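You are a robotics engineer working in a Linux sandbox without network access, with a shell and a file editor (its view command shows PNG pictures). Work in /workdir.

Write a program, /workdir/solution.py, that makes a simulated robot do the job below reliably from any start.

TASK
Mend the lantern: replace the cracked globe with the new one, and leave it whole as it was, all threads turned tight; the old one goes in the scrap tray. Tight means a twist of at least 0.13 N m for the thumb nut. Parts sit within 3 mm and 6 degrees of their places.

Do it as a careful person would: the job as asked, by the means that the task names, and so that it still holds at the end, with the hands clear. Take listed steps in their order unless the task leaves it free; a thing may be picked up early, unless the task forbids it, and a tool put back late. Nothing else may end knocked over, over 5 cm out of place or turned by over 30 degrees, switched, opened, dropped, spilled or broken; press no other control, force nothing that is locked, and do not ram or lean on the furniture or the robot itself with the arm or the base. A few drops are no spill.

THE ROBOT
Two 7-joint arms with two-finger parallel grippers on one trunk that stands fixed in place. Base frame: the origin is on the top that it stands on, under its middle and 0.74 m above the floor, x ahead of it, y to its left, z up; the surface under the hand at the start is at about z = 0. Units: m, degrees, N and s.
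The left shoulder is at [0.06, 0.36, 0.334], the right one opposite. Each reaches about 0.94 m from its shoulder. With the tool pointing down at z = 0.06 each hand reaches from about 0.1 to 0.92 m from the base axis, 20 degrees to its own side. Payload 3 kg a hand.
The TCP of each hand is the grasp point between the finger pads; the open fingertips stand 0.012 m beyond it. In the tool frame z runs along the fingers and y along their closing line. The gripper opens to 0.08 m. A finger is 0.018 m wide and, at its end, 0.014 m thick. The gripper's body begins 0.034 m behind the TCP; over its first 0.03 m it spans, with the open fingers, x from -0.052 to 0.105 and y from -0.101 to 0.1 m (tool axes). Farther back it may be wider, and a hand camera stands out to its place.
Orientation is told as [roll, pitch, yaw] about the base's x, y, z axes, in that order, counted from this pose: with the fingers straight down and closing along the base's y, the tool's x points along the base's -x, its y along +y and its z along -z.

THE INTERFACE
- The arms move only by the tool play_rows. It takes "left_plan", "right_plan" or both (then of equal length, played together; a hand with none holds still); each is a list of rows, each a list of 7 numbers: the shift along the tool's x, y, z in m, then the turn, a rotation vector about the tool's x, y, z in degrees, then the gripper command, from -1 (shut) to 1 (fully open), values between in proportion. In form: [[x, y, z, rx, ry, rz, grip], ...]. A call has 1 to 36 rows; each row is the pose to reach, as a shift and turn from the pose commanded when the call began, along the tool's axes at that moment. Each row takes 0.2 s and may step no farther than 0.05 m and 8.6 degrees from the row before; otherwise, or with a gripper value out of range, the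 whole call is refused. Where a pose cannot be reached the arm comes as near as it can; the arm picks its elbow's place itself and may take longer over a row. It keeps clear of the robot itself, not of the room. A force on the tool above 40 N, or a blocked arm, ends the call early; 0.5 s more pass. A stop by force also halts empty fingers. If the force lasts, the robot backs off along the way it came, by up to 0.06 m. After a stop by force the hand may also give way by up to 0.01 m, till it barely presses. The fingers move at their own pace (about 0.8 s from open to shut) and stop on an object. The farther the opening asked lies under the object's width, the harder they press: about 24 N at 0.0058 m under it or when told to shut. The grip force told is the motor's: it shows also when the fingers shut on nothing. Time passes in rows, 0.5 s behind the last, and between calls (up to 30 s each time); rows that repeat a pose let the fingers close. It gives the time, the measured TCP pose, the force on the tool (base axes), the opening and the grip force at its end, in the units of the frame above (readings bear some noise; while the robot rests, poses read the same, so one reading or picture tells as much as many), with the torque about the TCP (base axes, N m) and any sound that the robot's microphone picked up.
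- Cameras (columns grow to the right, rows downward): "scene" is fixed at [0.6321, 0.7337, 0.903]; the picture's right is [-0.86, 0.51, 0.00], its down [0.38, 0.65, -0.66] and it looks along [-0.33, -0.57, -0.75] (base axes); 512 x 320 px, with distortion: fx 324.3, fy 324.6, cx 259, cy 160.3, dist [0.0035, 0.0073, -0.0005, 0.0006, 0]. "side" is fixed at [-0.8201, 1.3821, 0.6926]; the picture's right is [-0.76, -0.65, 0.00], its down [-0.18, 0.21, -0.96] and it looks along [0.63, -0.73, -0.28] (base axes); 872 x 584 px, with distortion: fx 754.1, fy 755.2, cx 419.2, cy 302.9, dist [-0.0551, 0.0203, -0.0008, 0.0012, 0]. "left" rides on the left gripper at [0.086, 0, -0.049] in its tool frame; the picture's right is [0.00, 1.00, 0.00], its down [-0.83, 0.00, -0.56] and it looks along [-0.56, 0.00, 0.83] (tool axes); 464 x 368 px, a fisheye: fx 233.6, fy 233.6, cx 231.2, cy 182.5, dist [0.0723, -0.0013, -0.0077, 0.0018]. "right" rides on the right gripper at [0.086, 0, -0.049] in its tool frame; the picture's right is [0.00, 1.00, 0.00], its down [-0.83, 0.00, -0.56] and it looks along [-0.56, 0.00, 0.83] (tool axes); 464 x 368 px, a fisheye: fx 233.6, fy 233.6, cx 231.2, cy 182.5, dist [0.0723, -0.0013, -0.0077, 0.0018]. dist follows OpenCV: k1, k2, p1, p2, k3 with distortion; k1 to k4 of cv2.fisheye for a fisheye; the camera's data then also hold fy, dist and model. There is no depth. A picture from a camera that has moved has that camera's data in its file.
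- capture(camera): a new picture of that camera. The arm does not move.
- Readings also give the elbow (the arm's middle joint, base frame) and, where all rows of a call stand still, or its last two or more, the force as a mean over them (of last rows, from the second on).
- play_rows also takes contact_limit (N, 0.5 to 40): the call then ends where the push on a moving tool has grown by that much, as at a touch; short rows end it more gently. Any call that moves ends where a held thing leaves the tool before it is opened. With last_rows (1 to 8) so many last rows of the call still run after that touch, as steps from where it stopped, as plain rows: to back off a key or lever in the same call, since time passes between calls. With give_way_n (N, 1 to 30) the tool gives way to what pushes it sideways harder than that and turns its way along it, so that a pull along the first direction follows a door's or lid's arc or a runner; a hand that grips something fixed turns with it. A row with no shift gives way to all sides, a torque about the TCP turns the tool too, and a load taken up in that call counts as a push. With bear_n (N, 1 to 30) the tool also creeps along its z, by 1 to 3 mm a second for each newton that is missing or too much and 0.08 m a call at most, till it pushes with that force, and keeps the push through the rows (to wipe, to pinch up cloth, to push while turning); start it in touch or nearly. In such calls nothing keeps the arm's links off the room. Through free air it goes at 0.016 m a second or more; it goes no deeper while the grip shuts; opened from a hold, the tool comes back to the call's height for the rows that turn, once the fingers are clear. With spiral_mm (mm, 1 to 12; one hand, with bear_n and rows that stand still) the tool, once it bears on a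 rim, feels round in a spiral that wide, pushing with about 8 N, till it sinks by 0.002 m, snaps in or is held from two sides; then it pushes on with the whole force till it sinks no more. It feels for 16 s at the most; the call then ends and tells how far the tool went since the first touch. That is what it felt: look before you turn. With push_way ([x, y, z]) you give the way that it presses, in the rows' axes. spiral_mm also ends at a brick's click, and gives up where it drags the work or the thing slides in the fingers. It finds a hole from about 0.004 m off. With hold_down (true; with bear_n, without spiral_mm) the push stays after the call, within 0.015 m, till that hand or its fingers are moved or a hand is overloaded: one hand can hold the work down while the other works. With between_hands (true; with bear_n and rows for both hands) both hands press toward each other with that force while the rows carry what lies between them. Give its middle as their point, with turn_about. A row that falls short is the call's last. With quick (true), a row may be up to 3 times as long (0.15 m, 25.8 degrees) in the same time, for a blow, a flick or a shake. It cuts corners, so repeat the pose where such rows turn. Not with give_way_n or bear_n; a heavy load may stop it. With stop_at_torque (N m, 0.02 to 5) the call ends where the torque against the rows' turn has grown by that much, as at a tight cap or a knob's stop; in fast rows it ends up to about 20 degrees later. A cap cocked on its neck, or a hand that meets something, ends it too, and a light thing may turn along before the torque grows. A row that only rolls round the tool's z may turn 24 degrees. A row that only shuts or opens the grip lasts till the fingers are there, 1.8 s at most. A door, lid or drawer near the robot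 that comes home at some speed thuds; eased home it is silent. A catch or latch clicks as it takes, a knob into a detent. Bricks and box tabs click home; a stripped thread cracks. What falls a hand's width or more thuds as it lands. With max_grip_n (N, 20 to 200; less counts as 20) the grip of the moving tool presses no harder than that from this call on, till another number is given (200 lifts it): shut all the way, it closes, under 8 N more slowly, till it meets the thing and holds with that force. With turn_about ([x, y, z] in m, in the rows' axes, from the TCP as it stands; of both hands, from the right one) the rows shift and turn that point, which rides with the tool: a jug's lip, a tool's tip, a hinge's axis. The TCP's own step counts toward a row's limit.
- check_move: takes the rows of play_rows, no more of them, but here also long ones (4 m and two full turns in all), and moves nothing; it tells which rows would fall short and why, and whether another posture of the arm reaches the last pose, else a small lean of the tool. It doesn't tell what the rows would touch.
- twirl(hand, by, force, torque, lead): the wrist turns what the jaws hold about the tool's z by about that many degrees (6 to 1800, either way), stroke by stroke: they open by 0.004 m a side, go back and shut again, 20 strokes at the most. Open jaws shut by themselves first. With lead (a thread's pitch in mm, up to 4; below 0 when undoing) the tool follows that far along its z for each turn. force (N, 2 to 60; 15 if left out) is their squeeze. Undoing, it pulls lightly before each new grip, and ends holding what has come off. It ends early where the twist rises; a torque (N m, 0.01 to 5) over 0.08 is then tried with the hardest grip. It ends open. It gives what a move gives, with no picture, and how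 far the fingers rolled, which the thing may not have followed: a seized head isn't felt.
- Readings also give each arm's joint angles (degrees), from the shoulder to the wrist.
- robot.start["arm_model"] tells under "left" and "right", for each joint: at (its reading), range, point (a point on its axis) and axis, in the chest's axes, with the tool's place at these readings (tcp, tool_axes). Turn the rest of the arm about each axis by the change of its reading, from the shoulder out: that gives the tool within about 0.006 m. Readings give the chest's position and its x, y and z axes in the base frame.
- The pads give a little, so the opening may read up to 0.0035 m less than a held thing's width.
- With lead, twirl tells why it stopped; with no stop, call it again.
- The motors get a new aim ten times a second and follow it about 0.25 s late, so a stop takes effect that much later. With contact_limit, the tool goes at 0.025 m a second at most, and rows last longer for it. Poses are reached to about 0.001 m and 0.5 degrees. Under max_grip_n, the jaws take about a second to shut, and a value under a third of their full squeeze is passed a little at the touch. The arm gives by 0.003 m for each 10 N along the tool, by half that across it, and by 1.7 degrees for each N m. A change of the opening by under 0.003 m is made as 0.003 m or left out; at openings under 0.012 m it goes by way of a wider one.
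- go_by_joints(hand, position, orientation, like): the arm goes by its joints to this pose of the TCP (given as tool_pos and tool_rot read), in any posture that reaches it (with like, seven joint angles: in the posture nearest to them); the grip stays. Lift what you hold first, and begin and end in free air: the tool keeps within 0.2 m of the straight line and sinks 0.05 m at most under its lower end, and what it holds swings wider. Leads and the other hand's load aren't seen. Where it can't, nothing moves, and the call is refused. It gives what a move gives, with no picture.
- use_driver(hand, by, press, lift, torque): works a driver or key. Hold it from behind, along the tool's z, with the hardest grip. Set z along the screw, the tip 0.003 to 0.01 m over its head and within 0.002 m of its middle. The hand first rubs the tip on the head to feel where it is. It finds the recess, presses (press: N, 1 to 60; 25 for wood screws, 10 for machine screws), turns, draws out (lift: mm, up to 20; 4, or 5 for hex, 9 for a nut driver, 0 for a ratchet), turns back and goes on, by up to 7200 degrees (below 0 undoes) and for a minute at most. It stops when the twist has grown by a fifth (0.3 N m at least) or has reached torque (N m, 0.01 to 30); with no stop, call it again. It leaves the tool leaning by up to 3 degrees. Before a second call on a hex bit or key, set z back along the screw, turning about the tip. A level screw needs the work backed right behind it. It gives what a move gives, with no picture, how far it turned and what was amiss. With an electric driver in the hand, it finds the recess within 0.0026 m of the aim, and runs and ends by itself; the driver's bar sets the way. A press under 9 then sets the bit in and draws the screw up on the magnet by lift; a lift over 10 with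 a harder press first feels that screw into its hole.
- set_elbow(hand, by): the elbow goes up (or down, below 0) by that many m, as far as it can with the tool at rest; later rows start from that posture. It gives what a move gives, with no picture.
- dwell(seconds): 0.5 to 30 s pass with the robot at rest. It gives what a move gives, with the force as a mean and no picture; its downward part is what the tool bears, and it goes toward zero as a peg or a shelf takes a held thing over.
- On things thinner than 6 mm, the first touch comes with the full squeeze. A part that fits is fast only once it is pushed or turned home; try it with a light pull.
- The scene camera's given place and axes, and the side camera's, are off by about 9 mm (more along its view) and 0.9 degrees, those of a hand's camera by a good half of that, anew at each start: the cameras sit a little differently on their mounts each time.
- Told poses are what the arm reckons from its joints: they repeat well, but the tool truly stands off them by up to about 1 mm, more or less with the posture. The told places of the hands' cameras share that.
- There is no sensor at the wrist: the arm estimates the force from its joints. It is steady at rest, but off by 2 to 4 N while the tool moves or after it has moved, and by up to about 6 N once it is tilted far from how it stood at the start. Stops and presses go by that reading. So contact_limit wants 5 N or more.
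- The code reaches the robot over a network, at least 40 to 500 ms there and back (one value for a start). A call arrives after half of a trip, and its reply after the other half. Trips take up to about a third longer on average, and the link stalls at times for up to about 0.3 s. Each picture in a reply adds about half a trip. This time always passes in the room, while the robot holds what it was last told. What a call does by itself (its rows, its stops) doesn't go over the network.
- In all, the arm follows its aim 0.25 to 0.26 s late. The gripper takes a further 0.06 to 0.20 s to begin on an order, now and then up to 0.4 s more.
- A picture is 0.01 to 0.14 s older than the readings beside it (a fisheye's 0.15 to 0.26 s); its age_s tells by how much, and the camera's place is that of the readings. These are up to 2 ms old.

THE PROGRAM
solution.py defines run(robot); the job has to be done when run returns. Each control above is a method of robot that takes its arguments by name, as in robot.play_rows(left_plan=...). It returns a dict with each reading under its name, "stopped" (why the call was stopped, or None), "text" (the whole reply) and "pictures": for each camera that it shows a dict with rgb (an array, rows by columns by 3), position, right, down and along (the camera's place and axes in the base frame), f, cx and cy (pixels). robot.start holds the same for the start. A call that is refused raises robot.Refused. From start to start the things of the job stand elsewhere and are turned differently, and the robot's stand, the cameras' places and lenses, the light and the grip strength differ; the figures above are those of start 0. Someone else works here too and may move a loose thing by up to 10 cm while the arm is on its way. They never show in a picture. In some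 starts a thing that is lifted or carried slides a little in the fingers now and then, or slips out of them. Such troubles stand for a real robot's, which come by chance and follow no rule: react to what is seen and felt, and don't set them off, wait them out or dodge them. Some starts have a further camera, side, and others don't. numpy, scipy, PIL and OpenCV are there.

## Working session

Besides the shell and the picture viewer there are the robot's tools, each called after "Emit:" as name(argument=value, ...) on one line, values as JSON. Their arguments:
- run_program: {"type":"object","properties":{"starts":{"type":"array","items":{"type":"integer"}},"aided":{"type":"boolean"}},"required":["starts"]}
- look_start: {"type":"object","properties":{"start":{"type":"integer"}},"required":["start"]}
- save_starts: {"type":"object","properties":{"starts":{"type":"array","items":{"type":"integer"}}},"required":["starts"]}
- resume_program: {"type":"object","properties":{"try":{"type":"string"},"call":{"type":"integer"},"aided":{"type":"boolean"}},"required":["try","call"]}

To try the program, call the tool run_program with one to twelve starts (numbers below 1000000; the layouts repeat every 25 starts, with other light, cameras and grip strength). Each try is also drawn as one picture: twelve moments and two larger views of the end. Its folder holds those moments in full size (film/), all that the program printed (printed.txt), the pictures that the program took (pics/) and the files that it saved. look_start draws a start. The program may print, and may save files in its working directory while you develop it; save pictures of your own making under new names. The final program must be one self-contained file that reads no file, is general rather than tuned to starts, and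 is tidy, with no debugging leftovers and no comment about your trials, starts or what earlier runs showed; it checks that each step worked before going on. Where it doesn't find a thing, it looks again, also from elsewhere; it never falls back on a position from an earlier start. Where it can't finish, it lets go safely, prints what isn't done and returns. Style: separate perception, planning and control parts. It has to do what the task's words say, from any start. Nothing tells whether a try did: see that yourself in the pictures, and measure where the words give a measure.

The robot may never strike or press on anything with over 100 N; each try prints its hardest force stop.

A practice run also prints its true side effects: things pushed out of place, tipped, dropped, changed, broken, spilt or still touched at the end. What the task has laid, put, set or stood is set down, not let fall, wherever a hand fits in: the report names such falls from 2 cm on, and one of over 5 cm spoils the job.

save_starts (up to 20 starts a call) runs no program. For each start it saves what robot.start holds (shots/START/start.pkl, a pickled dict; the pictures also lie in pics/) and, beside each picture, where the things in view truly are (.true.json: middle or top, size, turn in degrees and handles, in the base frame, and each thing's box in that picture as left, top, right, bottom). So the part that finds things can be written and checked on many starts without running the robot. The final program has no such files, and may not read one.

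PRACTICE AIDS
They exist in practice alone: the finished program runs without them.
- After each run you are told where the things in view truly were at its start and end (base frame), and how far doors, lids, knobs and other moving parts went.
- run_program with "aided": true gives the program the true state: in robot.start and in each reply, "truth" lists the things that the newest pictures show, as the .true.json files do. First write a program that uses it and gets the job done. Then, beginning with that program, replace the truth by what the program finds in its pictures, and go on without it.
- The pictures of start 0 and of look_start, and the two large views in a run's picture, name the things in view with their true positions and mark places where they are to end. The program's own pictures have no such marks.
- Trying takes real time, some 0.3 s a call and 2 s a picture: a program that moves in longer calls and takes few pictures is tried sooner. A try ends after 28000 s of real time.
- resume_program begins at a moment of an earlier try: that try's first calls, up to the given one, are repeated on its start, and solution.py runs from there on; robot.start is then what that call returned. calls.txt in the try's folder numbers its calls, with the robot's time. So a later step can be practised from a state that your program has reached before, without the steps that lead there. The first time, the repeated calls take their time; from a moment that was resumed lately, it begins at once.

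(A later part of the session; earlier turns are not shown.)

Emit:
run_program(starts=[1096,1097,1098,1099,1100,1101,1102,1103,1104,1105,1106,1107])

```text
start 1096: the program ran to its end; ended at 1449 s after 826 calls; force stops 0; side effects: none; picture: runs/107_start1096/film.png
truly, at the start (base frame, m): lantern base middle [0.108, -0.189, 0.095], turned -111.0 degrees; new globe middle [0.242, -0.384, 0.035], turned -29.0 degrees; lantern reflector middle [0.109, -0.186, 0.126], turned -111.0 degrees; wire guard middle [0.109, -0.186, 0.101], turned -111.0 degrees; lantern hood middle [0.109, -0.186, 0.158], turned -111.0 degrees; thumb nut middle [0.109, -0.186, 0.186], turned -111.0 degrees; cracked globe middle [0.109, -0.186, 0.087], turned -111.0 degrees; lamp scrap top [0.26, -0.557, 0.004], turned -110.0 degrees; leaflet middle [0.558, 0.109, 0.133], turned -83.0 degrees; scrap tray middle [0.26, -0.557, 0.018], turned -110.0 degrees; spare globes box middle [0.65, -0.4, 0.045], turned -89.0 degrees; lamp cells box middle [0.65, -0.64, 0.035], turned -92.0 degrees
truly, at the end (base frame, m): lantern base middle [0.099, -0.197, 0.095], turned -132.0 degrees; new globe middle [0.101, -0.194, 0.087], turned -35.0 degrees; lantern reflector middle [0.101, -0.195, 0.125], turned -117.0 degrees; wire guard middle [0.101, -0.195, 0.1], turned -133.0 degrees; lantern hood middle [0.101, -0.195, 0.158], turned -45.0 degrees; thumb nut middle [0.101, -0.195, 0.186], turned 39.0 degrees; cracked globe middle [0.263, -0.556, 0.039], turned -96.0 degrees; lamp scrap top [0.26, -0.557, 0.004], turned -110.0 degrees; line spool middle [0.26, 0.92, 0.029], turned -90.0 degrees
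find the things and mend the lantern
move the new globe aside
undo the thumb nut
take off the thumb nut
take off the hood
take off the guard
  nothing bears the guard
look for the guard
take off the cracked globe
put on the new globe
put on the reflector
put the cracked globe in the tray
put on the guard
put on the hood
put on the thumb nut
tighten the thumb nut
  the last five strokes took a mean twist of 0.18 N m, the firmest 0.29 N m
The lantern is mended.

start 1097: the program ran to its end; ended at 482 s after 266 calls; force stops 0; side effects: none; picture: runs/107_start1097/film.png
truly, at the start (base frame, m): lantern base middle [0.237, 0.213, 0.095], turned -145.0 degrees; new globe middle [0.077, 0.229, 0.035], turned -170.0 degrees; wire guard middle [0.239, 0.215, 0.101], turned -145.0 degrees; lantern hood middle [0.239, 0.215, 0.158], turned -145.0 degrees; thumb nut middle [0.239, 0.215, 0.186], turned -145.0 degrees; cracked globe middle [0.239, 0.215, 0.087], turned -145.0 degrees; lamp scrap top [0.168, -0.078, 0.004], turned -66.0 degrees; lamp cells box middle [0.6, -0.29, 0.035], turned -92.0 degrees; leaflet middle [0.587, 0.295, 0.133], turned -90.0 degrees
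truly, at the end (base frame, m): lantern base middle [0.238, 0.218, 0.095], turned -136.0 degrees; new globe middle [0.077, 0.229, 0.035], turned -170.0 degrees; lantern reflector middle [0.272, 0.39, 0.074], turned -121.0 degrees; wire guard middle [0.154, 0.114, 0.048], turned -118.0 degrees; lantern hood middle [0.362, 0.148, 0.018], turned -135.0 degrees; thumb nut middle [0.241, 0.088, 0.01], turned 104.0 degrees; cracked globe middle [0.271, 0.39, 0.035], turned -121.0 degrees; lamp scrap top [0.168, -0.078, 0.004], turned -66.0 degrees
find the things and mend the lantern
undo the thumb nut
take off the thumb nut
take off the hood
take off the guard
take off the cracked globe
put on the new globe
  there is no way to move the new globe
put on the new globe
  there is no way to move the new globe
put on the new globe
  there is no way to move the new globe
put on the new globe
  there is no way to move the new globe
put on the new globe
  there is no way to move the new globe
put on the new globe
  there is no way to move the new globe
put on the new globe
  there is no way to move the new globe
put on the new globe
  there is no way to move the new globe
put on the new globe
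  there is no way to move the new globe
put on the new globe
  there is no way to move the new globe
put on the new globe
  there is no way to move the new globe
put on the new globe
  there is no way to move the new globe
put on the new globe
  there is no way to move the new globe
put on the new globe
  there is no way to move the new globe
put on the new globe
  there is no way to move the new globe
Not done: put on the new globe; put on the reflector; put the cracked globe in the tray; put on the guard; put on the hood; put on the thumb nut; tighten the thumb nut

start 1098: the program ran to its end; ended at 1067 s after 659 calls; force stops 0; side effects: none; picture: runs/107_start1098/film.png
truly, at the start (base frame, m): lantern base middle [0.153, -0.111, 0.095], turned -27.0 degrees; new globe middle [0.292, 0.059, 0.035], turned -11.0 degrees; wire guard middle [0.15, -0.11, 0.101], turned -27.0 degrees; lantern hood middle [0.15, -0.11, 0.158], turned -27.0 degrees; thumb nut middle [0.15, -0.11, 0.186], turned -27.0 degrees; cracked globe middle [0.15, -0.11, 0.087], turned -27.0 degrees; lamp scrap top [0.304, -0.312, 0.004], turned -126.0 degrees; spare globes box middle [0.65, -0.2, 0.045], turned -89.0 degrees; lamp cells box middle [0.65, -0.44, 0.035], turned -92.0 degrees; scrap tray middle [0.304, -0.312, 0.018], turned -126.0 degrees; leaflet middle [0.619, 0.228, 0.133], turned -88.0 degrees
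truly, at the end (base frame, m): lantern base middle [0.171, -0.111, 0.095], turned -48.0 degrees; new globe middle [0.17, -0.109, 0.087], turned -67.0 degrees; lantern reflector middle [0.17, -0.109, 0.125], turned -99.0 degrees; wire guard middle [0.17, -0.109, 0.1], turned -52.0 degrees; lantern hood middle [0.17, -0.109, 0.158], turned -51.0 degrees; thumb nut middle [0.17, -0.109, 0.186], turned 137.0 degrees; cracked globe middle [0.306, -0.315, 0.039], turned -53.0 degrees; lamp scrap top [0.304, -0.312, 0.004], turned -126.0 degrees
find the things and mend the lantern
undo the thumb nut
take off the thumb nut
take off the hood
take off the guard
take off the cracked globe
put on the new globe
put on the reflector
put the cracked globe in the tray
put on the guard
put on the hood
put on the thumb nut
tighten the thumb nut
  the last five strokes took a mean twist of 0.21 N m, the firmest 0.25 N m
The lantern is mended.

start 1099: the program ran to its end; ended at 1092 s after 704 calls; force stops 0; side effects: none; picture: runs/107_start1099/film.png
truly, at the start (base frame, m): lantern base middle [0.257, 0.194, 0.095], turned -121.0 degrees; new globe middle [0.102, 0.216, 0.035], turned 10.0 degrees; wire guard middle [0.259, 0.197, 0.101], turned -121.0 degrees; lantern hood middle [0.259, 0.197, 0.158], turned -121.0 degrees; thumb nut middle [0.259, 0.197, 0.186], turned -121.0 degrees; cracked globe middle [0.259, 0.197, 0.087], turned -121.0 degrees; lamp scrap top [0.171, 0.008, 0.004], turned -92.0 degrees; spare globes box middle [0.55, 0.0, 0.045], turned -89.0 degrees; leaflet middle [0.486, 0.481, 0.133], turned -84.0 degrees; lamp cells box middle [0.55, -0.24, 0.035], turned -92.0 degrees
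truly, at the end (base frame, m): lantern base middle [0.272, 0.206, 0.095], turned -145.0 degrees; new globe middle [0.274, 0.207, 0.087], turned 4.0 degrees; lantern reflector middle [0.274, 0.207, 0.125], turned -146.0 degrees; wire guard middle [0.274, 0.207, 0.1], turned -148.0 degrees; lantern hood middle [0.274, 0.207, 0.158], turned -147.0 degrees; thumb nut middle [0.274, 0.208, 0.186], turned 15.0 degrees; cracked globe middle [0.168, 0.008, 0.039], turned -111.0 degrees; lamp scrap top [0.171, 0.008, 0.004], turned -92.0 degrees
find the things and mend the lantern
move the new globe aside
undo the thumb nut
take off the thumb nut
take off the hood
take off the guard
take off the cracked globe
put on the new globe
put on the new globe
put on the reflector
put the cracked globe in the tray
put on the guard
put on the hood
put on the thumb nut
tighten the thumb nut
  the last five strokes took a mean twist of 0.19 N m, the firmest 0.28 N m
The lantern is mended.

start 1100: the program ran to its end; ended at 1020 s after 652 calls; force stops 0; side effects: none; picture: runs/107_start1100/film.png
truly, at the start (base frame, m): lantern base middle [0.187, -0.039, 0.095], turned -124.0 degrees; new globe middle [0.224, 0.122, 0.035], turned -163.0 degrees; lantern reflector middle [0.189, -0.037, 0.126], turned -124.0 degrees; wire guard middle [0.189, -0.037, 0.101], turned -124.0 degrees; lantern hood middle [0.189, -0.037, 0.158], turned -124.0 degrees; thumb nut middle [0.189, -0.037, 0.186], turned -124.0 degrees; cracked globe middle [0.189, -0.037, 0.087], turned -124.0 degrees; lamp scrap top [0.339, -0.261, 0.004], turned -59.0 degrees; spare globes box middle [0.6, -0.15, 0.045], turned -89.0 degrees; lamp cells box middle [0.6, -0.39, 0.035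], turned -92.0 degrees
truly, at the end (base frame, m): lantern base middle [0.197, -0.034, 0.095], turned -116.0 degrees; new globe middle [0.199, -0.032, 0.087], turned -175.0 degrees; lantern reflector middle [0.199, -0.032, 0.125], turned 154.0 degrees; wire guard middle [0.199, -0.032, 0.1], turned -119.0 degrees; lantern hood middle [0.199, -0.032, 0.158], turned -116.0 degrees; thumb nut middle [0.198, -0.032, 0.186], turned 62.0 degrees; cracked globe middle [0.345, -0.26, 0.039], turned -164.0 degrees; lamp scrap top [0.339, -0.261, 0.004], turned -59.0 degrees
find the things and mend the lantern
undo the thumb nut
take off the thumb nut
take off the hood
take off the guard
take off the cracked globe
put on the new globe
put on the reflector
put the cracked globe in the tray
put on the guard
put on the hood
put on the thumb nut
tighten the thumb nut
  the last five strokes took a mean twist of 0.19 N m, the firmest 0.28 N m
The lantern is mended.

start 1101: the program ran to its end; ended at 1439 s after 780 calls; force stops 0; side effects: none; picture: runs/107_start1101/film.png
truly, at the start (base frame, m): lantern base middle [0.216, 0.091, 0.095], turned -98.0 degrees; new globe middle [0.098, -0.007, 0.035], turned -36.0 degrees; wire guard middle [0.217, 0.093, 0.101], turned -98.0 degrees; lantern hood middle [0.217, 0.093, 0.158], turned -98.0 degrees; thumb nut middle [0.217, 0.093, 0.186], turned -98.0 degrees; cracked globe middle [0.217, 0.093, 0.087], turned -98.0 degrees; lamp scrap top [0.314, -0.241, 0.004], turned -102.0 degrees; leaflet middle [0.526, 0.433, 0.133], turned -78.0 degrees; spare globes box middle [0.65, -0.1, 0.045], turned -89.0 degrees; lamp cells box middle [0.65, -0.34, 0.035], turned -92.0 degrees
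truly, at the end (base frame, m): lantern base middle [0.225, 0.1, 0.095], turned -112.0 degrees; new globe middle [0.227, 0.102, 0.087], turned -57.0 degrees; lantern reflector middle [0.227, 0.102, 0.125], turned -52.0 degrees; wire guard middle [0.227, 0.102, 0.1], turned -117.0 degrees; lantern hood middle [0.227, 0.102, 0.158], turned -114.0 degrees; thumb nut middle [0.226, 0.102, 0.186], turned 62.0 degrees; cracked globe middle [0.312, -0.241, 0.039], turned -76.0 degrees; lamp scrap top [0.314, -0.241, 0.004], turned -102.0 degrees
find the things and mend the lantern
move the new globe aside
undo the thumb nut
take off the thumb nut
take off the hood
take off the guard
take off the cracked globe
  nothing bears the cracked globe
look for the cracked globe
look for the reflector
stand the cracked globe up
put on the new globe
put on the reflector
put on the reflector
put the cracked globe in the tray
put on the guard
put on the hood
put on the thumb nut
tighten the thumb nut
  the last five strokes took a mean twist of 0.23 N m, the firmest 0.29 N m
The lantern is mended.

start 1102: the program ran to its end; ended at 996 s after 697 calls; force stops 0; side effects: none; picture: runs/107_start1102/film.png
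truly, at the start (base frame, m): lantern base middle [0.339, -0.225, 0.095], turned -148.0 degrees; new globe middle [0.132, -0.17, 0.035], turned -170.0 degrees; wire guard middle [0.341, -0.223, 0.101], turned -148.0 degrees; lantern hood middle [0.341, -0.223, 0.158], turned -148.0 degrees; thumb nut middle [0.341, -0.223, 0.186], turned -148.0 degrees; cracked globe middle [0.341, -0.223, 0.087], turned -148.0 degrees; lamp scrap top [0.312, -0.461, 0.004], turned 47.0 degrees; leaflet middle [0.573, -0.068, 0.133], turned -87.0 degrees; scrap tray middle [0.312, -0.461, 0.018], turned 47.0 degrees
truly, at the end (base frame, m): lantern base middle [0.346, -0.228, 0.095], turned -174.0 degrees; new globe middle [0.349, -0.228, 0.087], turned -156.0 degrees; lantern reflector middle [0.349, -0.228, 0.125], turned -175.0 degrees; wire guard middle [0.349, -0.229, 0.1], turned 179.0 degrees; lantern hood middle [0.349, -0.228, 0.158], turned -176.0 degrees; thumb nut middle [0.349, -0.228, 0.186], turned 12.0 degrees; cracked globe middle [0.314, -0.463, 0.039], turned 170.0 degrees; lamp scrap top [0.312, -0.461, 0.004], turned 47.0 degrees
find the things and mend the lantern
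undo the thumb nut
take off the thumb nut
take off the hood
take off the guard
take off the cracked globe
put on the new globe
put on the reflector
put the cracked globe in the tray
put on the guard
put on the hood
put on the thumb nut
tighten the thumb nut
  the last five strokes took a mean twist of 0.18 N m, the firmest 0.24 N m
The lantern is mended.

start 1103: the program ran to its end; ended at 1547 s after 876 calls; force stops 0; side effects: none; picture: runs/107_start1103/film.png
truly, at the start (base frame, m): lantern base middle [0.191, 0.163, 0.095], turned -66.0 degrees; new globe middle [0.184, 0.037, 0.035], turned 86.0 degrees; wire guard middle [0.189, 0.166, 0.101], turned -66.0 degrees; lantern hood middle [0.189, 0.166, 0.158], turned -66.0 degrees; thumb nut middle [0.189, 0.166, 0.186], turned -66.0 degrees; cracked globe middle [0.189, 0.166, 0.087], turned -66.0 degrees; lamp scrap top [0.143, -0.161, 0.004], turned -71.0 degrees; leaflet middle [0.431, 0.377, 0.133], turned -78.0 degrees; spare globes box middle [0.55, -0.1, 0.045], turned -89.0 degrees
truly, at the end (base frame, m): 
find the things and mend the lantern
move the new globe aside
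  the right hand did not get there: stopped in row 5 (right hand): the held thing left the tool; the commanded pose is now the measured one
look for the new globe
move the new globe aside
undo the thumb nut
take off the thumb nut
take off the hood
take off the guard
take off the cracked globe
put on the new globe
put on the reflector
put the cracked globe in the tray
  the left hand did not get there: stopped in row 5 (left hand): the held thing left the tool; the commanded pose is now the measured one
look for the cracked globe
stand the cracked globe up
look for the cracked globe
stand the cracked globe up
look for the cracked globe
put the cracked globe in the tray
put on the guard
put on the hood
put on the thumb nut
  the thumb nut does not go down
put down the thumb nut
put on the thumb nut
tighten the thumb nut
  the last five strokes took a mean twist of 0.17 N m, the firmest 0.25 N m
The lantern is mended.

start 1104: the program ran to its end; ended at 1177 s after 740 calls; force stops 0; side effects: none; picture: runs/107_start1104/film.png
truly, at the start (base frame, m): lantern base middle [0.154, -0.019, 0.095], turned -53.0 degrees; new globe middle [0.158, 0.135, 0.035], turned -162.0 degrees; lantern reflector middle [0.152, -0.017, 0.126], turned -53.0 degrees; wire guard middle [0.152, -0.017, 0.101], turned -53.0 degrees; lantern hood middle [0.152, -0.017, 0.158], turned -53.0 degrees; thumb nut middle [0.152, -0.017, 0.186], turned -53.0 degrees; cracked globe middle [0.152, -0.017, 0.087], turned -53.0 degrees; lamp scrap top [0.16, -0.189, 0.004], turned -113.0 degrees; spare globes box middle [0.6, -0.05, 0.045], turned -89.0 degrees; lamp cells box middle [0.6, -0.29, 0.035], turned -92.0 degrees
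truly, at the end (base frame, m): lantern base middle [0.145, -0.026, 0.095], turned -40.0 degrees; new globe middle [0.143, -0.024, 0.087], turned -164.0 degrees; lantern reflector middle [0.143, -0.025, 0.125], turned -133.0 degrees; wire guard middle [0.143, -0.025, 0.1], turned -45.0 degrees; lantern hood middle [0.143, -0.025, 0.158], turned 47.0 degrees; thumb nut middle [0.143, -0.024, 0.186], turned 99.0 degrees; cracked globe middle [0.157, -0.188, 0.039], turned -69.0 degrees; lamp scrap top [0.16, -0.189, 0.004], turned -113.0 degrees
find the things and mend the lantern
undo the thumb nut
take off the thumb nut
take off the hood
take off the guard
take off the cracked globe
put on the new globe
put on the reflector
put the cracked globe in the tray
put on the guard
put on the hood
put on the thumb nut
tighten the thumb nut
  the last five strokes took a mean twist of 0.18 N m, the firmest 0.22 N m
The lantern is mended.

start 1105: the program ran to its end; ended at 971 s after 649 calls; force stops 0; side effects: none; picture: runs/107_start1105/film.png
truly, at the start (base frame, m): lantern base middle [0.286, 0.316, 0.095], turned -99.0 degrees; new globe middle [0.224, 0.132, 0.035], turned 171.0 degrees; lantern reflector middle [0.286, 0.319, 0.126], turned -99.0 degrees; wire guard middle [0.286, 0.319, 0.101], turned -99.0 degrees; lantern hood middle [0.286, 0.319, 0.158], turned -99.0 degrees; thumb nut middle [0.286, 0.319, 0.186], turned -99.0 degrees; cracked globe middle [0.286, 0.319, 0.087], turned -99.0 degrees; lamp scrap top [0.194, -0.158, 0.004], turned -65.0 degrees; leaflet middle [0.524, 0.435, 0.133], turned -77.0 degrees; spare globes box middle [0.65, 0.0, 0.045], turned -89.0 degrees
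truly, at the end (base frame, m): lantern base middle [0.278, 0.312, 0.095], turned -99.0 degrees; new globe middle [0.279, 0.315, 0.087], turned 139.0 degrees; lantern reflector middle [0.278, 0.315, 0.125], turned -71.0 degrees; wire guard middle [0.278, 0.315, 0.1], turned -97.0 degrees; lantern hood middle [0.278, 0.315, 0.158], turned -95.0 degrees; thumb nut middle [0.278, 0.314, 0.186], turned 53.0 degrees; cracked globe middle [0.191, -0.157, 0.039], turned -98.0 degrees; lamp scrap top [0.194, -0.158, 0.004], turned -65.0 degrees
find the things and mend the lantern
undo the thumb nut
take off the thumb nut
take off the hood
take off the guard
take off the cracked globe
put on the new globe
put on the reflector
  the reflector is not to be seen
look for the reflector
put the cracked globe in the tray
put on the guard
put on the hood
put on the thumb nut
tighten the thumb nut
  the last five strokes took a mean twist of 0.20 N m, the firmest 0.27 N m
The lantern is mended.

start 1106: the program ran to its end; ended at 1227 s after 661 calls; force stops 0; side effects: none; picture: runs/107_start1106/film.png
truly, at the start (base frame, m): lantern base middle [0.259, 0.14, 0.095], turned -81.0 degrees; new globe middle [0.084, 0.205, 0.035], turned -97.0 degrees; wire guard middle [0.259, 0.142, 0.101], turned -81.0 degrees; lantern hood middle [0.259, 0.142, 0.158], turned -81.0 degrees; thumb nut middle [0.259, 0.142, 0.186], turned -81.0 degrees; cracked globe middle [0.259, 0.142, 0.087], turned -81.0 degrees; lamp scrap top [0.194, -0.16, 0.004], turned -72.0 degrees; leaflet middle [0.437, 0.549, 0.133], turned -80.0 degrees; spare globes box middle [0.6, 0.0, 0.045], turned -89.0 degrees; lamp cells box middle [0.6, -0.24, 0.035], turned -92.0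 degrees
truly, at the end (base frame, m): lantern base middle [0.243, 0.152, 0.095], turned -83.0 degrees; new globe middle [0.242, 0.155, 0.087], turned -119.0 degrees; wire guard middle [0.242, 0.155, 0.1], turned -95.0 degrees; lantern hood middle [0.242, 0.155, 0.158], turned -54.0 degrees; thumb nut middle [0.243, 0.155, 0.186], turned 106.0 degrees; cracked globe middle [0.194, -0.159, 0.039], turned -167.0 degrees; lamp scrap top [0.194, -0.16, 0.004], turned -72.0 degrees
find the things and mend the lantern
move the new globe aside
undo the thumb nut
take off the thumb nut
take off the hood
take off the guard
take off the cracked globe
put on the new globe
put on the reflector
put the cracked globe in the tray
put on the guard
put on the hood
put on the thumb nut
tighten the thumb nut
  the last five strokes took a mean twist of 0.21 N m, the firmest 0.25 N m
The lantern is mended.

start 1107: the program ran to its end; ended at 1518 s after 965 calls; force stops 0; side effects: none; picture: runs/107_start1107/film.png
truly, at the start (base frame, m): lantern base middle [0.163, -0.228, 0.095], turned -24.0 degrees; new globe middle [0.281, -0.263, 0.035], turned -132.0 degrees; lantern reflector middle [0.16, -0.227, 0.126], turned -24.0 degrees; wire guard middle [0.16, -0.227, 0.101], turned -24.0 degrees; lantern hood middle [0.16, -0.227, 0.158], turned -24.0 degrees; thumb nut middle [0.16, -0.227, 0.186], turned -24.0 degrees; cracked globe middle [0.16, -0.227, 0.087], turned -24.0 degrees; lamp scrap top [0.285, -0.449, 0.004], turned 140.0 degrees; scrap tray middle [0.285, -0.449, 0.018], turned 140.0 degrees; leaflet middle [0.561, 0.131, 0.133], turned -71.0 degrees; spare globes box middle [0.65, -0.4, 0.045], turned -89.0 degrees; lamp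 cells box middle [0.65, -0.64, 0.035], turned -92.0 degrees
truly, at the end (base frame, m): lantern base middle [0.178, -0.234, 0.095], turned -44.0 degrees; new globe middle [0.177, -0.233, 0.087], turned -171.0 degrees; lantern reflector middle [0.176, -0.233, 0.125], turned 0.0 degrees; wire guard middle [0.176, -0.233, 0.1], turned -46.0 degrees; lantern hood middle [0.176, -0.233, 0.158], turned -46.0 degrees; thumb nut middle [0.176, -0.232, 0.186], turned 154.0 degrees; cracked globe middle [0.283, -0.451, 0.039], turned 11.0 degrees; lamp scrap top [0.285, -0.449, 0.004], turned 140.0 degrees
find the things and mend the lantern
undo the thumb nut
take off the thumb nut
take off the hood
take off the guard
take off the cracked globe
put on the new globe
put on the reflector
put the cracked globe in the tray
put on the guard
put on the hood
put on the thumb nut
tighten the thumb nut
  the last five strokes took a mean twist of 0.19 N m, the firmest 0.27 N m
The lantern is mended.
```

```bash
cd /workdir; cmp solution.py old/solution_ctx12_c.py && echo same; wc -l solution.py src/*.py; ls runs | tail -15; cat runs/107_start1103/printed.txt | tail -30
```

```text
same
  2118 solution.py
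    27 src/00_head.py
   129 src/10_things.py
   129 src/20_kinematics.py
    67 src/30_camera.py
   178 src/31_view.py
    91 src/32_map.py
   117 src/33_sight.py
   450 src/40_planning.py
   148 src/50_control.py
   491 src/51_handler.py
   135 src/52_thread.py
   156 src/60_job.py
  4236 total
104_start1095
105_start1091
106_start1091
107_start1096
107_start1097
107_start1098
107_start1099
107_start1100
107_start1101
107_start1102
107_start1103
107_start1104
107_start1105
107_start1106
107_start1107
find the things and mend the lantern
move the new globe aside
  the right hand did not get there: stopped in row 5 (right hand): the held thing left the tool; the commanded pose is now the measured one
look for the new globe
move the new globe aside
undo the thumb nut
take off the thumb nut
take off the hood
take off the guard
take off the cracked globe
put on the new globe
put on the reflector
put the cracked globe in the tray
  the left hand did not get there: stopped in row 5 (left hand): the held thing left the tool; the commanded pose is now the measured one
look for the cracked globe
stand the cracked globe up
look for the cracked globe
stand the cracked globe up
look for the cracked globe
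put the cracked globe in the tray
put on the guard
put on the hood
put on the thumb nut
  the thumb nut does not go down
put down the thumb nut
put on the thumb nut
tighten the thumb nut
  the last five strokes took a mean twist of 0.17 N m, the firmest 0.25 N m
The lantern is mended.
```

View /workdir/runs/107_start1103/film.png

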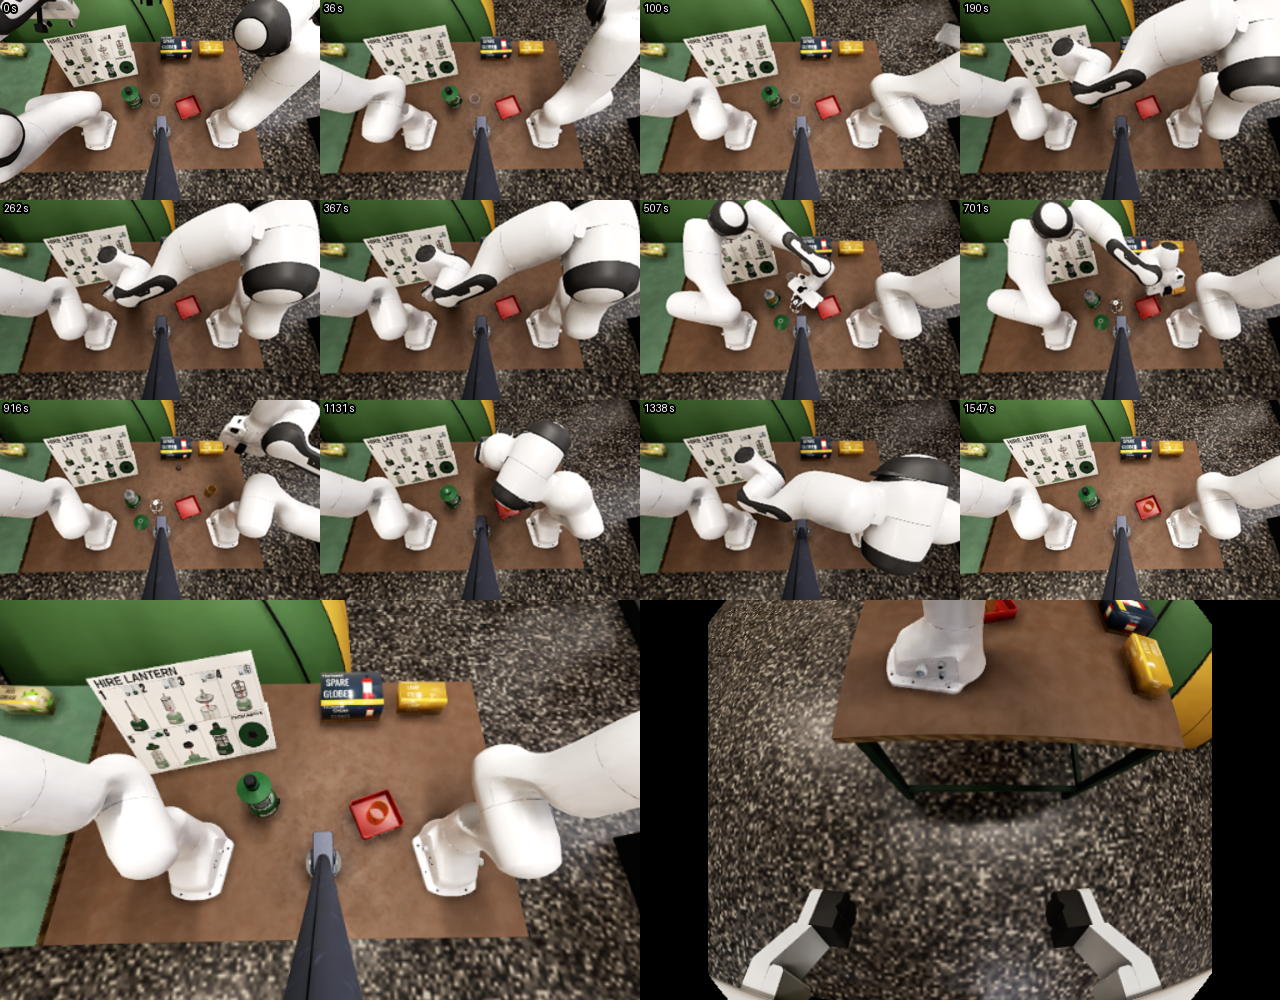

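```bash
cd /workdir; ls runs/107_start1103 runs/107_start1103/film; ls runs/107_start1103/pics | tail -12; tail -12 runs/107_start1103/calls.txt | cut -c1-220; echo; cat runs/107_start1097/printed.txt; cat src/60_job.py
```

```text
runs/107_start1103:
calls.txt
film
film.png
pics
printed.txt
solution.py

runs/107_start1103/film:
00_0s.png
01_36s.png
02_100s.png
03_190s.png
04_262s.png
05_367s.png
06_507s.png
07_701s.png
08_916s.png
09_1131s.png
10_1338s.png
11_1547s.png
891_right.json
891_right.png
898_right.json
898_right.png
906_right.json
906_right.png
913_right.json
913_right.png
921_right.json
921_right.png
927_right.json
927_right.png
865 1527.5 s play_rows
866 1528.5 s play_rows
867 1529.8 s play_rows
868 1531.0 s play_rows
869 1531.5 s capture
870 1533.3 s play_rows
871 1535.5 s go_by_joints
872 1537.5 s go_by_joints
873 1539.5 s go_by_joints
874 1541.4 s go_by_joints
875 1544.0 s go_by_joints
876 1546.6 s go_by_joints

find the things and mend the lantern
undo the thumb nut
take off the thumb nut
take off the hood
take off the guard
take off the cracked globe
put on the new globe
  there is no way to move the new globe
put on the new globe
  there is no way to move the new globe
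put on the new globe
  there is no way to move the new globe
put on the new globe
  there is no way to move the new globe
put on the new globe
  there is no way to move the new globe
put on the new globe
  there is no way to move the new globe
put on the new globe
  there is no way to move the new globe
put on the new globe
  there is no way to move the new globe
put on the new globe
  there is no way to move the new globe
put on the new globe
  there is no way to move the new globe
put on the new globe
  there is no way to move the new globe
put on the new globe
  there is no way to move the new globe
put on the new globe
  there is no way to move the new globe
put on the new globe
  there is no way to move the new globe
put on the new globe
  there is no way to move the new globe
Not done: put on the new globe; put on the reflector; put the cracked globe in the tray; put on the guard; put on the hood; put on the thumb nut; tighten the thumb nut
# ---------------------------------------------------------------- the job

SYMMETRY = {GUARD: 90, HOOD: 30}    # turns that leave a part as it was
MOST_STEPS, MOST_TROUBLES = 70, 15


class Job:
    """The steps of the job. Each is chosen by where the parts are, so that a failed one is taken up again."""

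    def __init__(self, robot):
        self.handler = Handler(robot)
        self.thread = Thread(self.handler)
        self.spots = None
        self.in_the_way = False    # whether the new globe has to go to another spot first
        self.tries = Counter()     # at putting each part on

    @property
    def world(self):
        return self.handler.world

    def on_lantern(self, part):
        return part in self.world.stack(LANTERN)

    def seat(self, part):
        return self.thread.foot() if part is NUT else self.world.feet[LANTERN] + part.seat * UP

    def look_over(self):
        self.handler.survey()
        self.spots = self.handler.planner().share_out_table(self.handler.postures())
        place = self.world.feet[NEW_GLOBE]
        self.in_the_way = np.linalg.norm(self.spots.get(NEW_GLOBE, place) - place) > 0.001

    def make_room(self):
        self.park(NEW_GLOBE, NEW_GLOBE.loose)
        self.in_the_way = False

    def no_way(self, part):
        """Give up on a part for now. Next time a hand may feel its way closer to what hems it in."""
        self.world.cramped[part] = min(self.world.cramped.get(part, 0) + 0.012, 0.036)
        raise Trouble(f'there is no way to move the {part.name}')

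    def stage(self, part, grasps, goal):
        """Move a part to another spot, from which it can be taken to the goal. The reflector rides on the cracked globe."""
        bearer, holds = (OLD_GLOBE, [OLD_GLOBE.fit]) if part is REFLECTOR else (part, part.loose)
        free = self.world.free_spots(bearer, [(*self.world.feet[bearer], 0.)]) + (part.seat - bearer.seat) * UP
        for slack in SLACKS:
            spots = self.handler.planner(slack).spots_in_reach(part, grasps, goal, free)
            if self.handler.move_part(bearer, holds, spots * LEVEL):
                return
        self.no_way(part)

    def park(self, part, grasps):
        """Move a part to the spot that is kept for it, or else to any free one. Tells whether there was a way."""
        free = self.world.free_spots(part)
        kept = [spot for spot in free if part in self.spots and np.linalg.norm(spot - self.spots[part]) < 0.022]
        return self.handler.move_part(part, grasps, kept, slacks=SLACKS[:2]) or self.handler.move_part(part, grasps, free)

    def take_off(self, part):
        if part is NUT:
            self.thread.undone -= 720    # should it not come off, it is undone some more
        if not self.park(part, [part.fit]):
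            if self.on_lantern(NEW_GLOBE):
                raise Trouble(f'there is no way to take off the {part.name}')
            self.stage(NEW_GLOBE, [NEW_GLOBE.fit], self.seat(NEW_GLOBE))

    def shift(self, part):
        """Move a fallen part, as it lies, to where there is room to stand it up. Tells whether there was a way."""
        handler, fall, heading = self.handler, FALLS[part], self.world.lying[part][0]
        grasps = [grasp for grasp in fall.shifts if handler.planner(SLACKS[-1]).taking(part, grasp)]
        return any(handler.move_part(part, grasps, handler.planner().roomy_spots(part, fall.rights[0], heading + turn), [turn])
                   for turn in handler.random.permutation(ANY_TURN[1::3]) if grasps)

    def stand_up(self, part):
        """Set a part upright on the table. It has fallen over, or rests askew on the lantern or the cracked globe."""
        fall = FALLS[part]
        if self.on_lantern(part):
            self.take_off(part)
            return
        if self.world.feet[part][2] > 0.03:
            righted = self.park(part, ASKEW_GRASPS)
        elif fall.lean == 180:
            righted = self.handler.turn_over(part, *fall.rights) or self.shift(part)
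        else:
            righted = self.park(part, fall.rights) or self.shift(part)
        if not righted:
            self.no_way(part)

    def fit(self, part):
        """Put a part on the lantern. It goes to another spot first if there is no way from its own, or three tries failed."""
        self.tries[part] += 1
        if part is NUT:
            self.thread.undone = THREAD
        move, goal = self.handler.move_part, self.seat(part)
        turns = ANY_TURN[(ANY_TURN + self.handler.turned[part]) % SYMMETRY.get(part, 15) == 0]
        if part is REFLECTOR and OLD_GLOBE not in self.world.stack(part):
            top = self.world.feet[OLD_GLOBE] + (REFLECTOR.seat - OLD_GLOBE.seat) * UP
            if not move(part, part.loose, [top]):
                self.no_way(part)
        elif not (self.tries[part] % 4 and (move(part, [part.fit], [goal], turns, SLACKS[:2]) or move(part, [part.fit], [goal]))):
            self.stage(part, [part.fit], goal)

    def scrap(self):
        self.handler.missing = [TRAY]
        self.handler.seek()
        goal = self.world.feet[TRAY] + TRAY_FLOOR * UP
        if not self.handler.move_part(OLD_GLOBE, OLD_GLOBE.loose, [goal]):
            self.stage(OLD_GLOBE, OLD_GLOBE.loose, goal)

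    def steps_left(self):
        """What is still to be done, in its order: each step in words and as a function."""
        handler, steps = self.handler, []
        if self.spots is None:
            return [('find the things and mend the lantern', self.look_over)]
        if handler.load:
            return [(f'put down the {handler.load.part.name}', handler.put_away)]
        if handler.missing:
            steps.append((f'look for the {handler.missing[0].name}', handler.seek))
        steps += [(f'stand the {part.name} up', partial(self.stand_up, part)) for part in self.world.lying
                  if not (part is OLD_GLOBE and TRAY in self.world.stack(part) and self.on_lantern(REFLECTOR))]
        if self.in_the_way:
            steps.append(('move the new globe aside', self.make_room))
        old = self.on_lantern(OLD_GLOBE)
        if old and self.on_lantern(NUT) and self.thread.undone < OFF_THREAD:
            steps.append(('undo the thumb nut', self.thread.undo))
        steps += [(f'take off the {part.name}', partial(self.take_off, part))
                  for part in (NUT, HOOD, GUARD, OLD_GLOBE) if old and self.on_lantern(part)]
        for part in (NEW_GLOBE, REFLECTOR, OLD_GLOBE, GUARD, HOOD, NUT):
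            if part is OLD_GLOBE and TRAY not in self.world.stack(part):
                steps.append(('put the cracked globe in the tray', self.scrap))
            if part is not OLD_GLOBE and (old or not self.on_lantern(part)):
                steps.append((f'put on the {part.name}', partial(self.fit, part)))
        if old or not self.thread.tight:
            steps.append(('tighten the thumb nut', self.thread.tighten))
        return steps

    def run(self):
        troubles = 0
        for _ in range(MOST_STEPS):
            steps = self.steps_left()
            if not steps or troubles >= MOST_TROUBLES:
                break
            words, step = steps[0]
            print(words)
            try:
                step()
            except Exception as trouble:    # whatever went wrong, the hands have to be made safe
                print(f'  {trouble}')
                troubles += 3 if step == self.handler.seek else 1    # a search in vain has already looked everywhere twice
                self.handler.recover()
        left = [words for words, _ in self.steps_left()]
        self.handler.finish()
        print('Not done: ' + '; '.join(left) if left else 'The lantern is mended.')


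def run(robot):
    Job(robot).run()
```

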